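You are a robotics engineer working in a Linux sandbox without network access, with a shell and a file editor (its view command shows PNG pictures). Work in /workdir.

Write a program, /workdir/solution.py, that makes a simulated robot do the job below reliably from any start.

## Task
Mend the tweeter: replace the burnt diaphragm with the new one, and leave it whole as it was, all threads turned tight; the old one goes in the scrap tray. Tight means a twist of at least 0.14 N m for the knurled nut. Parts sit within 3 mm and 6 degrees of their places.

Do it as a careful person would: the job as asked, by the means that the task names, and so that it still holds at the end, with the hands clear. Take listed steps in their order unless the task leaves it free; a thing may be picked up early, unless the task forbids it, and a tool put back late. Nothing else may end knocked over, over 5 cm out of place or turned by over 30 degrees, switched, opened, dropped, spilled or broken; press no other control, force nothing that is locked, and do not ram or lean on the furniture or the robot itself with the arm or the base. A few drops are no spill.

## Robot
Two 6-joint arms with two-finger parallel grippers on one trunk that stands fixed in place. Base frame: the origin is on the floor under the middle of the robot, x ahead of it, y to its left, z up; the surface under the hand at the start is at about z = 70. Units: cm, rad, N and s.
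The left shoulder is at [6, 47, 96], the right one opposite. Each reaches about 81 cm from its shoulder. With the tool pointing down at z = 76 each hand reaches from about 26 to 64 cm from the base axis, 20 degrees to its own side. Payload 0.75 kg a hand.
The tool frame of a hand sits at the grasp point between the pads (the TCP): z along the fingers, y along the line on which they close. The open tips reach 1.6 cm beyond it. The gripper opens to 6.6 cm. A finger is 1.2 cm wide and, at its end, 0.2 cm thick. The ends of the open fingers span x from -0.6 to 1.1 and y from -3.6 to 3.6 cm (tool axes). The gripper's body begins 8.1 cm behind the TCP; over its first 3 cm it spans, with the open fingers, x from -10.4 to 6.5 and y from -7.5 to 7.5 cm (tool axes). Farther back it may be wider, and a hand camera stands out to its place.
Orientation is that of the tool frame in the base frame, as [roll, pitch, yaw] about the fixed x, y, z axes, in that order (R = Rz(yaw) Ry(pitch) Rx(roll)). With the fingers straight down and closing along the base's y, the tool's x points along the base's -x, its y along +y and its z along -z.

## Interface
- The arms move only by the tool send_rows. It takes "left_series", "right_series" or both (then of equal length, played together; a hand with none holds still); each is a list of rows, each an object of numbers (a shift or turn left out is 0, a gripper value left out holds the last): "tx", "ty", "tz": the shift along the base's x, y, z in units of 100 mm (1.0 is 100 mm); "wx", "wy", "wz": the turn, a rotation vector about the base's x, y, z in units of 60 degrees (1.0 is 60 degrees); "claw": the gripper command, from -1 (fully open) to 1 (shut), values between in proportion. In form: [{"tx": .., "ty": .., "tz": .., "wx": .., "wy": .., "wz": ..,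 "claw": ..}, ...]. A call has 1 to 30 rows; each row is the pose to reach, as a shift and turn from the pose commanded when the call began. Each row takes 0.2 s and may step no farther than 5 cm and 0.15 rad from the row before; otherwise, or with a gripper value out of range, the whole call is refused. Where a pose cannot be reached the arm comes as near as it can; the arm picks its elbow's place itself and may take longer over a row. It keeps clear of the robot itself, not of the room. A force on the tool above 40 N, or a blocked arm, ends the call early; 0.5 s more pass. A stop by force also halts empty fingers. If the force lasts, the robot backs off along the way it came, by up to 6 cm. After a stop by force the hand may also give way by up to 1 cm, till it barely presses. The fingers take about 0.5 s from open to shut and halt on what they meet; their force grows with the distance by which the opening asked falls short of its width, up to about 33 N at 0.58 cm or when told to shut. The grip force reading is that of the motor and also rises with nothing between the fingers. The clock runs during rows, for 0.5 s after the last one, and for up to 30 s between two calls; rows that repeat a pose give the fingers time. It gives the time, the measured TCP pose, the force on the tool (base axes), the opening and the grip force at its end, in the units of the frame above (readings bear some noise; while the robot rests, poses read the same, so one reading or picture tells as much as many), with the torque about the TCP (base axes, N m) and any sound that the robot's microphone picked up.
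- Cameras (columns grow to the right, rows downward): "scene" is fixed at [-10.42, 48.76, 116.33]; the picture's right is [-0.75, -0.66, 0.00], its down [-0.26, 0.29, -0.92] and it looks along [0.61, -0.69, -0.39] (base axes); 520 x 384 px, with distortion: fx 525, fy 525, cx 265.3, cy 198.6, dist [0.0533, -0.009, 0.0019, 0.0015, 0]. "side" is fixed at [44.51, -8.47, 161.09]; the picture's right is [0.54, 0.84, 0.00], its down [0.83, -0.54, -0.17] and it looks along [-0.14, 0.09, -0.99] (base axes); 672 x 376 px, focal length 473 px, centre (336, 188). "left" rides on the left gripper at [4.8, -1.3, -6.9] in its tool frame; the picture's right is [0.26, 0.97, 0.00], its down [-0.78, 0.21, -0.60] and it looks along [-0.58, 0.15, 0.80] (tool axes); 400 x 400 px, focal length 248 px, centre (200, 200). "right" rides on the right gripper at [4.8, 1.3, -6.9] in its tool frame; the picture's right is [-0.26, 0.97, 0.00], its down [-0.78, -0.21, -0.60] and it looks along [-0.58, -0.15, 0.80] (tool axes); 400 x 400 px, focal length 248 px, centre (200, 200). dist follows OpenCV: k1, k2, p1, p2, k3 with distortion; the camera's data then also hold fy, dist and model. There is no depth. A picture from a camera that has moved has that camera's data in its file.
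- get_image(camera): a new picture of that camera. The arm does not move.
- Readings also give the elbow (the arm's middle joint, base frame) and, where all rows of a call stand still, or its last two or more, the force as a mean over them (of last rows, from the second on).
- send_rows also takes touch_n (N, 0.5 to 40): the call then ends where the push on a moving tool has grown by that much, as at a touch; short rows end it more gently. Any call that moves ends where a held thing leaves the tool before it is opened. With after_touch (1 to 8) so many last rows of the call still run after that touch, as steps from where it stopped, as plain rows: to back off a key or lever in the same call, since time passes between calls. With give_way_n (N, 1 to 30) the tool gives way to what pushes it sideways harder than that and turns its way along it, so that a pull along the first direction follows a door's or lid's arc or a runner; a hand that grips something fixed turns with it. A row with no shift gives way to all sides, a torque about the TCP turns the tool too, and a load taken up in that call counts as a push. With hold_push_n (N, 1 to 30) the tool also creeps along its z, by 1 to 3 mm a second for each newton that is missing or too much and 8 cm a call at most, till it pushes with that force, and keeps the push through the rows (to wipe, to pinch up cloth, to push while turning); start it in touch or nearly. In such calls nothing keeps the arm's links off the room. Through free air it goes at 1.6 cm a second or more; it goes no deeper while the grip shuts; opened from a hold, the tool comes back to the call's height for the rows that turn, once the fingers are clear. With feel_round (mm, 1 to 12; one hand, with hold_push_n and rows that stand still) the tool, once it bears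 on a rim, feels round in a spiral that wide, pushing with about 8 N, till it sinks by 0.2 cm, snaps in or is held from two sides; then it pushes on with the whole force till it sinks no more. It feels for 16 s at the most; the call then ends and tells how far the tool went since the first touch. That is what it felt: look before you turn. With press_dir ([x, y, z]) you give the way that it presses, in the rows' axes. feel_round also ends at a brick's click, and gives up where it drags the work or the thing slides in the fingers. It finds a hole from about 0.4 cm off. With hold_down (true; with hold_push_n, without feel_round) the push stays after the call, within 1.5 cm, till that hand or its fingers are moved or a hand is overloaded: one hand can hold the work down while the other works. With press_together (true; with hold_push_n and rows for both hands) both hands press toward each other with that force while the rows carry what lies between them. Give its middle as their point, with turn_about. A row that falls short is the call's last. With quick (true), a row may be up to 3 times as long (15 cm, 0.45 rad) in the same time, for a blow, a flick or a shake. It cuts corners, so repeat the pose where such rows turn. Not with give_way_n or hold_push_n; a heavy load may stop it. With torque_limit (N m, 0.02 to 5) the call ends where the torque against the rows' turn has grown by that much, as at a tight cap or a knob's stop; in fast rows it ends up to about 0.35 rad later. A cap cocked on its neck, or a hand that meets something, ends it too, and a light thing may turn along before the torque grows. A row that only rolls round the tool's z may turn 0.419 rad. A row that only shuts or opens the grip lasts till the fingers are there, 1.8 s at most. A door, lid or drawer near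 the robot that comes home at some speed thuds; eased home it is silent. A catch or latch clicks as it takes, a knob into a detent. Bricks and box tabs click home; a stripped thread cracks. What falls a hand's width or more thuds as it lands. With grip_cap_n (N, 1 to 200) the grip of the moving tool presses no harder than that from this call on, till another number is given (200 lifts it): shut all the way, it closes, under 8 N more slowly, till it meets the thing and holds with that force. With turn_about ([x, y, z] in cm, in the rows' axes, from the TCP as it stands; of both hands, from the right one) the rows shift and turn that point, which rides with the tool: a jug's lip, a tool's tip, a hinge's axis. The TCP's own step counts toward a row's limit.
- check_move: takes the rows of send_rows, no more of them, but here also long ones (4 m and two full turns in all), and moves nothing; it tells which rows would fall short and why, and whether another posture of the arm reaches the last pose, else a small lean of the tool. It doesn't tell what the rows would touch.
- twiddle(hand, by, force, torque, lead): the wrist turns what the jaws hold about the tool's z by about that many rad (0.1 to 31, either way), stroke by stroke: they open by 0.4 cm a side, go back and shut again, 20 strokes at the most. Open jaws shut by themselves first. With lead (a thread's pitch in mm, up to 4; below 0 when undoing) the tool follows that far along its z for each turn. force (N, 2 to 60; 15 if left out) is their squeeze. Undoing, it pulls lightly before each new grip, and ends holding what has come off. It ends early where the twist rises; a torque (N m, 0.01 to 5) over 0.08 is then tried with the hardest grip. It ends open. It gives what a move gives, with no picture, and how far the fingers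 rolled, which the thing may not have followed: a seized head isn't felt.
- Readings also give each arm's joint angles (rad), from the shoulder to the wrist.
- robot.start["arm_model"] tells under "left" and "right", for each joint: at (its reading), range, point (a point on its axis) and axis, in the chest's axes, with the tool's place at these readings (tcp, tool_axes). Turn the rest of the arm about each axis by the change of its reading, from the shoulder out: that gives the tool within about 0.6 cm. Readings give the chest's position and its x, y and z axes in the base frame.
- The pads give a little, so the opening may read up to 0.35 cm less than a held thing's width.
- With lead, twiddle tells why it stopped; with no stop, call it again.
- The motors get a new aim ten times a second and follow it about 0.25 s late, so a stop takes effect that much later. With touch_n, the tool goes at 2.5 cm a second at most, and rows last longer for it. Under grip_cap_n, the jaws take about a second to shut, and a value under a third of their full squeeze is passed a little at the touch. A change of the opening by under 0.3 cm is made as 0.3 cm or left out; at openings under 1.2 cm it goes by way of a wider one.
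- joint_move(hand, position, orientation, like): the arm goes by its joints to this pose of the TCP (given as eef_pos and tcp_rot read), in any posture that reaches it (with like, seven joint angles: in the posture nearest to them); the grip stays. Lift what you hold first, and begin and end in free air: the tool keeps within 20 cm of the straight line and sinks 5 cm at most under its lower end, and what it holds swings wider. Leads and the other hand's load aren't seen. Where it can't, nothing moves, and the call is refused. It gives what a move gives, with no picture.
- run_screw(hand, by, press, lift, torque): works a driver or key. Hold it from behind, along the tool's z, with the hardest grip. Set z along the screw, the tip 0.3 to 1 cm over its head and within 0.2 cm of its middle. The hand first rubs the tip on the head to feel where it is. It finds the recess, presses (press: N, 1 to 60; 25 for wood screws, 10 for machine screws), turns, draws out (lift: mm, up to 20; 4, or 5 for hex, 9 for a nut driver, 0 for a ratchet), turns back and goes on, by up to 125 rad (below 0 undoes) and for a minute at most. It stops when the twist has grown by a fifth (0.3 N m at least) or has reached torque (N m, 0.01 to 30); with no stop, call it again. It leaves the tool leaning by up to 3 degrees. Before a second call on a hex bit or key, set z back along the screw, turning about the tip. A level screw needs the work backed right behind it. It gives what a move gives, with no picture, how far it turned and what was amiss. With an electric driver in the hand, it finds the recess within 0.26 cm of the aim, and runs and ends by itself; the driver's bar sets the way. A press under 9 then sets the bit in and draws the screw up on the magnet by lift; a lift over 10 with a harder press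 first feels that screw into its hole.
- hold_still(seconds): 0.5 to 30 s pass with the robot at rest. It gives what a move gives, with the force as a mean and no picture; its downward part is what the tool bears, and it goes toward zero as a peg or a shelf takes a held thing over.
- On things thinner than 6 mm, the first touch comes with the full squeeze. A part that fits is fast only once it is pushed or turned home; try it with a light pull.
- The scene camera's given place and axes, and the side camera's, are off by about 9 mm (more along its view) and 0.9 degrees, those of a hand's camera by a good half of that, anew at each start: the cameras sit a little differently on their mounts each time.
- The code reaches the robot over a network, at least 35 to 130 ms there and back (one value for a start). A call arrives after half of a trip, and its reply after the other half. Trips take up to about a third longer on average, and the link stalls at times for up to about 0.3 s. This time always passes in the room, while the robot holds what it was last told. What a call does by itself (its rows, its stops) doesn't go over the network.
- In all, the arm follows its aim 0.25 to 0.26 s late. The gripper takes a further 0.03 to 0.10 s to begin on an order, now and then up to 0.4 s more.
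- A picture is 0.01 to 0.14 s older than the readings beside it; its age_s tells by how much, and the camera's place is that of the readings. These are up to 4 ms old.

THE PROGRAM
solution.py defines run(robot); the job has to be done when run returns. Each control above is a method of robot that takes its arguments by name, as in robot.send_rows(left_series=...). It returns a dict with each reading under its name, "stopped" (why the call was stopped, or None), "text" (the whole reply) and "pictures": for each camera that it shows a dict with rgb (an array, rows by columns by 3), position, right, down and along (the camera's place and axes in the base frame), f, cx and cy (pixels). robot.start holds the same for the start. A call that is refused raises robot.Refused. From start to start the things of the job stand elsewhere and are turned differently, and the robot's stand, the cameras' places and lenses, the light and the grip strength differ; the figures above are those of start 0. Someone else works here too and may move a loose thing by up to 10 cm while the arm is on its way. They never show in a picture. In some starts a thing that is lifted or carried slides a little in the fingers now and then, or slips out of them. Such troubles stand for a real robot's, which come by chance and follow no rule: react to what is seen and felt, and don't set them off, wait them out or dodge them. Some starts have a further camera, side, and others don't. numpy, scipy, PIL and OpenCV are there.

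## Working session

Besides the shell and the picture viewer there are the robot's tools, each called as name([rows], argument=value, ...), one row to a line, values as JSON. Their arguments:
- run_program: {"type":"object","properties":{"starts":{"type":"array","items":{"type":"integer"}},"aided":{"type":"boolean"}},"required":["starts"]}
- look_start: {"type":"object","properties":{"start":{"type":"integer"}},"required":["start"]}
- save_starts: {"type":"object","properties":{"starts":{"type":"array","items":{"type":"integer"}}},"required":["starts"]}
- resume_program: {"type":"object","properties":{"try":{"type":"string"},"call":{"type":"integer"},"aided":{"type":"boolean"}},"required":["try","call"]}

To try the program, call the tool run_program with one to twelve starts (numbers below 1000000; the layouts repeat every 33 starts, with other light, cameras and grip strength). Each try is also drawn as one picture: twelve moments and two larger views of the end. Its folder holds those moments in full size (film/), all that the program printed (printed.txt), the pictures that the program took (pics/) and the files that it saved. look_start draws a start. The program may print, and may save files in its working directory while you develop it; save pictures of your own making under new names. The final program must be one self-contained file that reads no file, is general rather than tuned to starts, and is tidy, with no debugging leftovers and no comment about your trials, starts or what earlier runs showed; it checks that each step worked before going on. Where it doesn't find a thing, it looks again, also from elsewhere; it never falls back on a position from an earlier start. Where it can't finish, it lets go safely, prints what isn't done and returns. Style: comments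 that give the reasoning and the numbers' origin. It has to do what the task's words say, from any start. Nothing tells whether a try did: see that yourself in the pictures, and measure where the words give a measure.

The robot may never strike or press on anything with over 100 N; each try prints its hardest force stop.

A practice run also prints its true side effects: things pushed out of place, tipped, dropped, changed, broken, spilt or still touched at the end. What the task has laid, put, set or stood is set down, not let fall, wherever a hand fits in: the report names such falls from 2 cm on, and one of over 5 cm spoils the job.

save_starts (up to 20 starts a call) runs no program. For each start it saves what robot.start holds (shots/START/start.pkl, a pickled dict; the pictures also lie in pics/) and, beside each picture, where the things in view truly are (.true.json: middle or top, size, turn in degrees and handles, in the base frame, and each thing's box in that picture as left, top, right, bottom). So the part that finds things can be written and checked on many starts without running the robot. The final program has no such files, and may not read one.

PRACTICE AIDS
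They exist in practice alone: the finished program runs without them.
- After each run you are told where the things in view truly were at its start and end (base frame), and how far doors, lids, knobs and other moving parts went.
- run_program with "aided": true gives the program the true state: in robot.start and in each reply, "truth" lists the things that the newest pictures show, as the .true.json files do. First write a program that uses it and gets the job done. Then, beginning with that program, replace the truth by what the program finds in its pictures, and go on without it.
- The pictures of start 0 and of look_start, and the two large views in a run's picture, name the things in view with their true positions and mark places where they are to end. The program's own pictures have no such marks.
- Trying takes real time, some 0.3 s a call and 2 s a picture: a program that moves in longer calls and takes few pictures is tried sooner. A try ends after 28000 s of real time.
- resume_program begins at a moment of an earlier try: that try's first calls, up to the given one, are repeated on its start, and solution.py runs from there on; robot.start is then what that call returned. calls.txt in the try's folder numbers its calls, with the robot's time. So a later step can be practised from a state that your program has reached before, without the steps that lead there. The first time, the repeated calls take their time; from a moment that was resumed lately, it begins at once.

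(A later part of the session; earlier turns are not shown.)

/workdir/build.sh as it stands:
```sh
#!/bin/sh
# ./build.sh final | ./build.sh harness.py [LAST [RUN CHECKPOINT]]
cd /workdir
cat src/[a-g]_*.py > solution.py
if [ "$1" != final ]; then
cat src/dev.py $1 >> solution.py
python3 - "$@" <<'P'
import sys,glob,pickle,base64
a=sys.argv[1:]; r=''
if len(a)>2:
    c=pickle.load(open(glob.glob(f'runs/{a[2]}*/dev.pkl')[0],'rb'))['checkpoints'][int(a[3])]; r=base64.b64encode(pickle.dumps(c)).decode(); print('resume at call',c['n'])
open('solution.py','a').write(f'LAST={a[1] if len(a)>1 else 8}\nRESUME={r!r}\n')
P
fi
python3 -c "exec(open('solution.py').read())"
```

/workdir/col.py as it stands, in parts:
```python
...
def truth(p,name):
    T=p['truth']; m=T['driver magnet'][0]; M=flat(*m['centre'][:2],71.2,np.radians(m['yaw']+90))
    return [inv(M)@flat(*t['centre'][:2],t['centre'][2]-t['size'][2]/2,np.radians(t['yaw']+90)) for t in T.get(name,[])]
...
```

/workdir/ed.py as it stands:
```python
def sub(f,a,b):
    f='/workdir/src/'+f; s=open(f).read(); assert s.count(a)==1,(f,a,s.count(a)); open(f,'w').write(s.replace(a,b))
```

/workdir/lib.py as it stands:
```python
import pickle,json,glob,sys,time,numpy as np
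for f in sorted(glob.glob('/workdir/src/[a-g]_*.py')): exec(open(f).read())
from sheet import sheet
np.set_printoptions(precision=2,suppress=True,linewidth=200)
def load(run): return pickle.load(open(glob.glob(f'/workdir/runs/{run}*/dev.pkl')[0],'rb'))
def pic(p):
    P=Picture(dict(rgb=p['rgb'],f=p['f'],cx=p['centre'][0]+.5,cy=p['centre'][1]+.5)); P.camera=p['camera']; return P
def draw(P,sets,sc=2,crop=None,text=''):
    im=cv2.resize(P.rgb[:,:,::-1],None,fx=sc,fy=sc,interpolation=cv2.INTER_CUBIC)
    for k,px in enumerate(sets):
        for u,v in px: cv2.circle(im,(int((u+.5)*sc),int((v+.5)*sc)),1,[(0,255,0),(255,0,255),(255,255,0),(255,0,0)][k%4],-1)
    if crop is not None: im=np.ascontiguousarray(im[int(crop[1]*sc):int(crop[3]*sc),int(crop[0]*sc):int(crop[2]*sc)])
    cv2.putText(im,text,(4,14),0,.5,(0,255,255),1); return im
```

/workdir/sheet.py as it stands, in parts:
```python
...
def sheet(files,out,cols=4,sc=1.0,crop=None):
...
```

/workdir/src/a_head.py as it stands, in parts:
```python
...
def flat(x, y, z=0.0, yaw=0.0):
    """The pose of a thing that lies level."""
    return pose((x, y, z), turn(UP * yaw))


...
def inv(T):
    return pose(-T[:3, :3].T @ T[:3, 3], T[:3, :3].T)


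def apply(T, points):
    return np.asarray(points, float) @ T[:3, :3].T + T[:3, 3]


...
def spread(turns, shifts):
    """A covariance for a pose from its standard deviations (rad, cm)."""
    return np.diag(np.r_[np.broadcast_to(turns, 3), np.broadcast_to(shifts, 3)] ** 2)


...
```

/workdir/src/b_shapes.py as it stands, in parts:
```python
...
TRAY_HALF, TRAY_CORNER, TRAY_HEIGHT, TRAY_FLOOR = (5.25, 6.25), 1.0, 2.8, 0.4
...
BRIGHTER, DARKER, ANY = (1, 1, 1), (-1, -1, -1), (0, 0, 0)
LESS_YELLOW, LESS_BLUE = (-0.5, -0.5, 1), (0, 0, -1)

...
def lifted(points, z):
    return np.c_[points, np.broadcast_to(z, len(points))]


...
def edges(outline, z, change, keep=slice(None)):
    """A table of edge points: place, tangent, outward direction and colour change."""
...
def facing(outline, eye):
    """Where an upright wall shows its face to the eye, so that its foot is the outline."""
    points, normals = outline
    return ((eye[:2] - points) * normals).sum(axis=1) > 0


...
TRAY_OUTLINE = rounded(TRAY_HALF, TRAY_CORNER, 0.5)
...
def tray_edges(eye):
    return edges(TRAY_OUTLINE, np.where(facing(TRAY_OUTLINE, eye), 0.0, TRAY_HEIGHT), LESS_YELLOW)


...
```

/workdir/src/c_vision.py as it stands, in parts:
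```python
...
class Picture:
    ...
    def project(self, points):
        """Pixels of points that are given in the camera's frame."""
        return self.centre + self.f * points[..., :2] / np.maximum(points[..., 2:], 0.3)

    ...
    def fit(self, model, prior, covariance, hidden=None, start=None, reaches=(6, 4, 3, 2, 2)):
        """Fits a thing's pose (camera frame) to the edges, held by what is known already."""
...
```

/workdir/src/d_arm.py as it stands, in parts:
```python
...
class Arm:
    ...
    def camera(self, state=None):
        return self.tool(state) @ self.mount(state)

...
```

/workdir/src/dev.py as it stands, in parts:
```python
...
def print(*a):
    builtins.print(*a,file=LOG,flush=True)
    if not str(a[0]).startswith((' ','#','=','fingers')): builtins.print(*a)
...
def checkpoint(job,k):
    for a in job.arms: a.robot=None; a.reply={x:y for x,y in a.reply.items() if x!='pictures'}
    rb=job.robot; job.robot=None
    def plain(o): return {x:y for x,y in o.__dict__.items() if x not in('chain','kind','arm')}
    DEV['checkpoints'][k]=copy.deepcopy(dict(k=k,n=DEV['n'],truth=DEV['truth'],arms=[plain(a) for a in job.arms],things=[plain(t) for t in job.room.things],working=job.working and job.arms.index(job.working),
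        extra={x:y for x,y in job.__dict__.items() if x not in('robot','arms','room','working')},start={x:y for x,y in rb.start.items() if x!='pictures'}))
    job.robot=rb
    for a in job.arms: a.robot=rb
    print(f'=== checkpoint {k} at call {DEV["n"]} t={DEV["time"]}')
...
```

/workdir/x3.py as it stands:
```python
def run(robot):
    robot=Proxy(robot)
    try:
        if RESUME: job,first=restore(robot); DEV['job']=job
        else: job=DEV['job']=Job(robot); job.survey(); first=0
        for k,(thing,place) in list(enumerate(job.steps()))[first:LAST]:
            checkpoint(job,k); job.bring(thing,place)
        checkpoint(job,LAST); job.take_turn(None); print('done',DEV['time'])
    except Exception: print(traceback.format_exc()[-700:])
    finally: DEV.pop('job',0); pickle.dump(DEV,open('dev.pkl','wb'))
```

```bash
cd /workdir && python3 - <<'P'
from ed import sub
sub('dev.py','''    for a in job.arms: a.robot=None; a.reply''','''    rb=job.arms[0].robot
    for a in job.arms: a.robot=None; a.reply''')
sub('dev.py','''    rb=job.robot; job.robot=None
''','')
sub('dev.py','''    job.robot=rb
''','')
P
for r in runs/015*; do echo $r; cut -c1-190 $r/log.txt | head -24; done; ./build.sh x3.py 8
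```

```text
runs/015_start5
   #1 t=1.7 reset moved [ -2.62 -16.05  -9.27] tool [ 29.98 -29.89  96.46] w6.59 g0.2 F[5.3, 4.7, 0.4] M[-0.1, 0.14, -0.01] lag[ -5 -28   3   3  -3  -5]
   #2 t=3.2 reset moved [-3.   17.07 -4.38] tool [29.99 29.87 96.44] w6.59 g0.1 F[5.0, -4.0, 0.8] M[0.12, 0.14, 0.03] lag[ -5 -31   5   2  -5  -4]
   #6 t=6.6 pic 1 r magnet 1.00/54 innov mm [17.2 -2.7 -1. ] deg [ 0.6  4.1 -0.2]
   #8 t=8.7 pic 2 r magnet 1.00/66 innov mm [0.7 1.3 1.1] deg [0.1 0.4 0.3]
   #10 t=10.8 pic 3 r magnet 1.00/59 innov mm [ 0.8 -4.  -1.6] deg [ 0.3 -0.2 -0. ]
   #12 t=13.8 pic 4 r magnet 1.00/83 innov mm [-0.1 -1.2 -0.1] deg [-0.1 -0.1 -0.1]
   #14 t=18.2 pic 5 r magnet 1.00/55 innov mm [-0.2  0.4  0.5] deg [0.3 0.  0.1]
   #16 t=20.8 pic 6 r magnet 1.00/59 innov mm [-0.3  0.1 -0.2] deg [-0.   0.1 -0. ]
   #16 t=20.8 pic 6 scrap tray (aside) 0.43/53 0.42/53 NOT SEEN at [-0.75 14.25  0.  ] y-0.0 t0.0  true [ 1. 15. -0.] y-0 t0
   #16 t=20.8 pic 6 new diaphragm (aside) 0.98/84 [  0.75 -17.76   0.05] y87.0 t0.2 d[ 0.25 -0.01  0.05]  true [  0.7  -17.7   -0.05] y87 t0
   #21 t=26.8 pic 8 l magnet 1.00/57 innov mm [ 5.1 14.3  1.2] deg [-2.9  2.4  0.8]
   #23 t=28.9 pic 9 l magnet 1.00/66 innov mm [ 0.1 -0.4 -0.5] deg [ 0.2  0.3 -0.1]
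   #25 t=31.2 pic 10 l magnet 1.00/72 innov mm [3.4 4.1 0. ] deg [-0.2  0.2  0.1]
   #27 t=34.2 pic 11 l magnet 1.00/74 innov mm [0.5 0.8 0.3] deg [-0.1  0.1  0.1]
   #29 t=38.6 pic 12 l magnet 1.00/50 innov mm [-0.1  0.3 -0.2] deg [-0.1  0.1  0. ]
   #31 t=41.1 pic 13 l magnet 1.00/65 innov mm [-0.7 -0.7 -0.9] deg [ 0.   0.  -0.1]
   #31 t=41.1 pic 13 scrap tray (aside) 0.88/88 [ 1.35 14.89 -0.68] y-0.2 t0.5 d[ 0.35 -0.11 -0.68]  true [ 1. 15. -0.] y-0 t0
Traceback (most recent call last):
  File "solution.py", line 1667, in run
    checkpoint(job,k); job.bring(thing,place)
    ~~~~~~~~~~^^^^^^^
  File "solution.py", line 1648, in checkpoint
    rb=job.robot; job.robot=None
       ^^^^^^^^^
runs/015_start6
   #1 t=1.9 reset moved [ -4.74 -22.83  -4.09] tool [ 29.96 -29.87  96.51] w6.6 g0.1 F[5.6, 3.9, 2.1] M[-0.04, 0.15, -0.03] lag[ -3 -27   3  -3  -4   2]
   #2 t=3.2 reset moved [-12.75  -3.39  -1.08] tool [30.18 30.04 96.4 ] w6.6 g0.0 F[5.9, -4.3, 0.5] M[0.05, 0.09, 0.02] lag[  6 -32   5  -2  -2   3]
   #6 t=6.6 pic 1 r magnet 1.00/62 innov mm [-0.6 -1.6  4.4] deg [-0.9  1.9  0.1]
   #8 t=8.9 pic 2 r magnet 1.00/58 innov mm [ 0.3 -0.5 -1.2] deg [ 0.  -0.2 -0.2]
   #10 t=10.9 pic 3 r magnet 1.00/60 innov mm [-0.9 -1.1 -0.2] deg [ 0.2 -0.1 -0. ]
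   #12 t=13.9 pic 4 r magnet 1.00/74 innov mm [-0.3  0.6  0.6] deg [ 0.1 -0.3  0. ]
   #14 t=18.3 pic 5 r magnet 0.97/39 innov mm [-0.  -0.4 -0.7] deg [-0.  0. -0.]
   #16 t=20.8 pic 6 r magnet 1.00/65 innov mm [ 0.2  0.4 -0.6] deg [-0.1  0.1  0. ]
   #16 t=20.8 pic 6 new diaphragm (aside) 0.98/84 [ -1.33 -12.12  -0.05] y-49.1 t0.0 d[ 0.17 -0.12 -0.05]  true [ -1.4  -12.1   -0.05] y131 t0
   #21 t=27.4 pic 8 l magnet 1.00/47 innov mm [ 5.4 -9.8  1. ] deg [1.4 1.6 1. ]
   #23 t=30.0 pic 9 l magnet 1.00/61 innov mm [ 0.2 -0.3 -1.2] deg [ 0.1  0.  -0.3]
   #25 t=32.3 pic 10 l magnet 1.00/62 innov mm [-0.5  0.7 -0.1] deg [ 0.   0.1 -0. ]
   #27 t=35.2 pic 11 l magnet 1.00/73 innov mm [ 0.1 -0.4 -0.2] deg [ 0.1 -0.1 -0. ]
   #29 t=39.7 pic 12 l magnet 1.00/51 innov mm [-0.2 -0.  -0.1] deg [-0.1  0.   0. ]
   #31 t=42.2 pic 13 l magnet 1.00/61 innov mm [ 0.3 -0.3  0.4] deg [-0. -0. -0.]
   #31 t=42.2 pic 13 scrap tray (aside) 0.80/88 0.80/88 [ 1.13 15.04 -0.18] y0.0 t0.8 d[ 0.38  0.04 -0.18]  true [ 1. 15. -0.] y-0 t0
Traceback (most recent call last):
  File "solution.py", line 1667, in run
    checkpoint(job,k); job.bring(thing,place)
    ~~~~~~~~~~^^^^^^^
  File "solution.py", line 1648, in checkpoint
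    rb=job.robot; job.robot=None
       ^^^^^^^^^
AttributeError: 'Job' object has no attribute 'robot'. Did you mean: 'room'?
runs/015_start8
   #1 t=1.5 reset moved [ -1.42 -13.27  -9.73] tool [ 29.92 -29.9   96.42] w6.6 g0.0 F[4.8, 3.7, -0.2] M[-0.07, 0.15, -0.07] lag[ -6 -26   0   2  -1  -7]
   #2 t=3.1 reset moved [-3.81 19.31 -1.02] tool [29.98 29.93 96.46] w6.6 g0.1 F[5.0, -4.5, 1.5] M[0.09, 0.16, 0.06] lag[ -3 -28   3   1  -5   1]
   #6 t=6.6 pic 1 r magnet 1.00/50 innov mm [-10.6 -13.3   5.8] deg [0.5 1.2 3.9]
   #8 t=8.8 pic 2 r magnet 1.00/65 innov mm [ 1.7 -1.1 -0.4] deg [-0.2  0.4 -0. ]
   #10 t=10.9 pic 3 r magnet 1.00/68 innov mm [ 3.8 -9.3 -0.5] deg [ 0.6 -0.3 -0.1]
   #12 t=13.8 pic 4 r magnet 1.00/79 innov mm [ 0.2 -0.4  0.1] deg [-0.  -0.  -0.1]
   #14 t=18.1 pic 5 r magnet 1.00/52 innov mm [0.3 0.5 0.1] deg [0.2 0.1 0.1]
   #16 t=20.9 pic 6 r magnet 1.00/66 innov mm [-0.2  0.2 -0.8] deg [-0.1  0.1 -0. ]
   #16 t=20.9 pic 6 scrap tray (aside) 0.27/44 0.34/47 NOT SEEN at [-2.75 13.75  0.  ] y-0.0 t0.0  true [ 1. 15. -0.] y-0 t0
   #16 t=20.9 pic 6 new diaphragm (aside) 0.92/84 [ -3.27 -18.53  -0.02] y-21.6 t0.1 d[ 0.23 -0.03 -0.02]  true [ -3.3  -18.5   -0.05] y-22 t0
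   #21 t=26.9 pic 8 l magnet 0.98/55 innov mm [-7.1 10.2  0.3] deg [-2.5  0.3  1.1]
   #23 t=29.5 pic 9 l magnet 1.00/60 innov mm [0.6 1.9 0.1] deg [-0.3 -0.  -0.2]
   #25 t=31.6 pic 10 l magnet 1.00/52 innov mm [-1.  -0.9  0.5] deg [0.1 0.2 0.1]
   #27 t=34.6 pic 11 l magnet 1.00/82 innov mm [ 0.2  0.4 -0. ] deg [0.  0.1 0.1]
   #29 t=39.0 pic 12 l magnet 1.00/41 innov mm [0.1 0.  0.1] deg [-0.1  0.  -0. ]
   #31 t=41.5 pic 13 l magnet 1.00/59 innov mm [ 0.2 -0.2 -0.2] deg [ 0.  -0.1 -0.1]
   #31 t=41.5 pic 13 scrap tray (aside) 0.80/88 0.90/88 [ 1.91 14.91 -0.75] y-0.0 t0.3 d[ 0.91 -0.09 -0.75]  true [ 1. 15. -0.] y-0 t0
Traceback (most recent call last):
  File "solution.py", line 1667, in run
    checkpoint(job,k); job.bring(thing,place)
    ~~~~~~~~~~^^^^^^^
  File "solution.py", line 1648, in checkpoint
    rb=job.robot; job.robot=None
       ^^^^^^^^^
```

```bash
cd /workdir && cat > t1.py <<'E'
from col import *
ims=[]
for r in ('015_start5','015_start8','015_start6'):
    D=load(r); p=D['pics'][13]; P=pic(p); T=truth(p,'scrap tray')[0]; print(p['truth']['scrap tray'])
    a=P.project(apply(inv(P.camera)@T,lifted(TRAY_OUTLINE[0],2.8))); b=P.project(apply(inv(P.camera)@T,lifted(TRAY_OUTLINE[0],0)))
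    c=a.mean(0).astype(int); ims.append(draw(P,[a,b,p['fits'][-1]['px']],4,(c[0]-70,max(c[1]-70,0),c[0]+70,max(c[1]-70,0)+140)))
sheet(ims,'v/a.png',3)
E
python3 t1.py
```

```text
[{'name': 'scrap tray', 'centre': [39.5, 13.0, 72.6], 'size': [12.5, 10.5, 2.8], 'yaw': -90.0, 'tilt': 0, 'foot_top_z': [71.2, 74.0]}]
[{'name': 'scrap tray', 'centre': [44.5, 13.0, 72.6], 'size': [12.5, 10.5, 2.8], 'yaw': -90.0, 'tilt': 0, 'foot_top_z': [71.2, 74.0]}]
[{'name': 'scrap tray', 'centre': [39.5, 23.0, 72.6], 'size': [12.5, 10.5, 2.8], 'yaw': -90.0, 'tilt': 0, 'foot_top_z': [71.2, 74.0]}]
```

View /workdir/v/a.png

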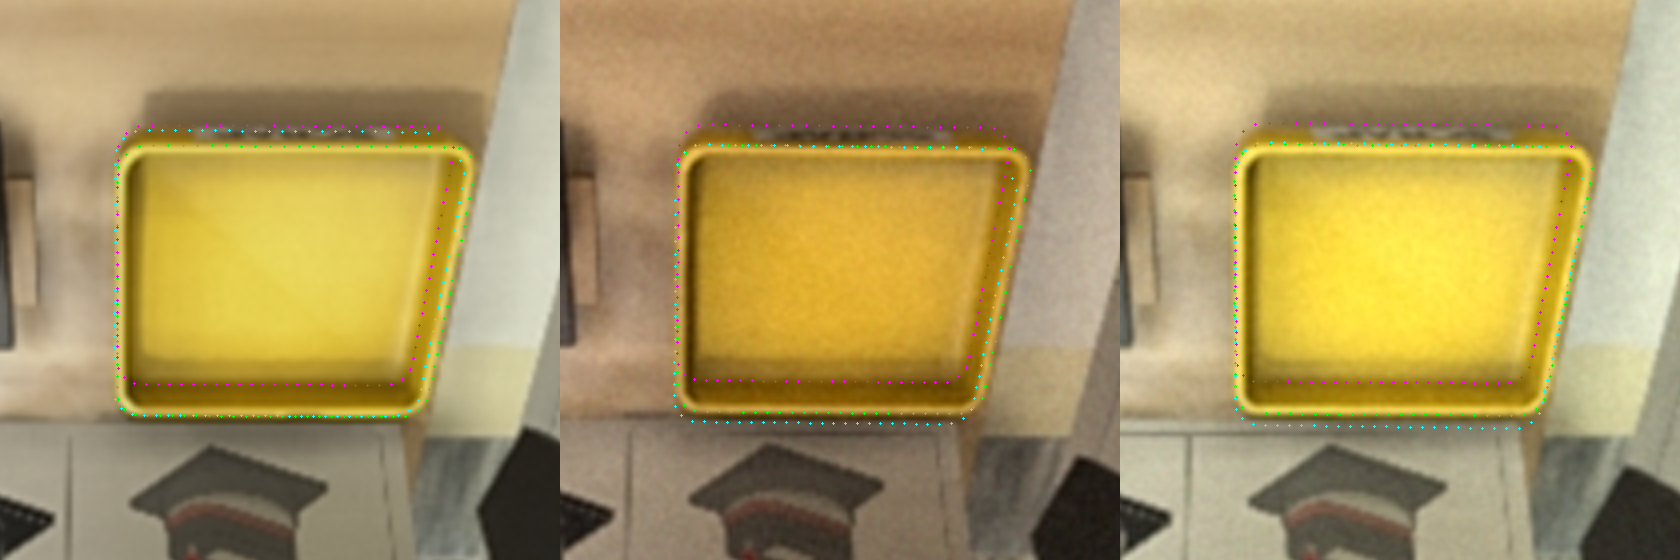

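```bash
cd /workdir && python3 - <<'P'
from ed import sub
sub('b_shapes.py','edges(TRAY_OUTLINE, np.where(facing(TRAY_OUTLINE, eye), 0.0, TRAY_HEIGHT), LESS_YELLOW)','edges(TRAY_OUTLINE, TRAY_HEIGHT, LESS_YELLOW)')
sub('b_shapes.py','(-0.5, -0.5, 1), (0, 0, -1)','(-1, -1, 1), (0, 0, -1)')
P
cat > t1.py <<'E'
from col import *
for r in sorted(glob.glob('runs/01[45]*')):
    D=load(r[5:]); p=D['pics'][13]; P=pic(p); T=truth(p,'scrap tray')[0]
    out=[]
    for dx,dy in ((0,0),(.6,.3),(-.6,-.5)):
        f=P.fit(tray_edges,inv(P.camera)@T@flat(dx,dy),spread((.01,.01,.2),(1,1,.2)),None,None,(5,4,3,2,2))
        out.append(f"{f.share:.2f} {(inv(T)@P.camera@f.pose)[:3,3]}")
    print(r,*out)
E
python3 t1.py; ./build.sh x3.py 8
```

```text
runs/014_start1 1.00 [ 0.05  0.03 -0.05] 1.00 [ 0.05  0.03 -0.06] 1.00 [ 0.05  0.03 -0.05]
runs/014_start11 1.00 [-0.01  0.08 -0.12] 1.00 [-0.01  0.08 -0.12] 1.00 [-0.01  0.08 -0.12]
runs/014_start21 0.99 [-0.02 -0.   -0.02] 0.99 [-0.02 -0.   -0.02] 0.99 [-0.02 -0.   -0.02]
runs/014_start3 1.00 [-0.08 -0.11  0.18] 1.00 [-0.08 -0.11  0.18] 1.00 [-0.09 -0.11  0.18]
runs/014_start31 0.99 [ 0.04  0.03 -0.13] 0.99 [ 0.05  0.03 -0.13] 0.99 [ 0.04  0.03 -0.12]
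runs/014_start7 1.00 [ 0.03 -0.01 -0.11] 1.00 [ 0.03 -0.01 -0.11] 1.00 [ 0.03 -0.01 -0.11]
runs/015_start5 1.00 [-0.05 -0.06  0.07] 1.00 [-0.05 -0.06  0.07] 1.00 [-0.05 -0.06  0.07]
runs/015_start6 1.00 [ 0.   -0.01 -0.01] 1.00 [ 0.   -0.01 -0.01] 1.00 [-0.   -0.01 -0.01]
runs/015_start8 1.00 [-0.02 -0.05  0.09] 1.00 [-0.02 -0.05  0.09] 1.00 [-0.02 -0.05  0.09]
```

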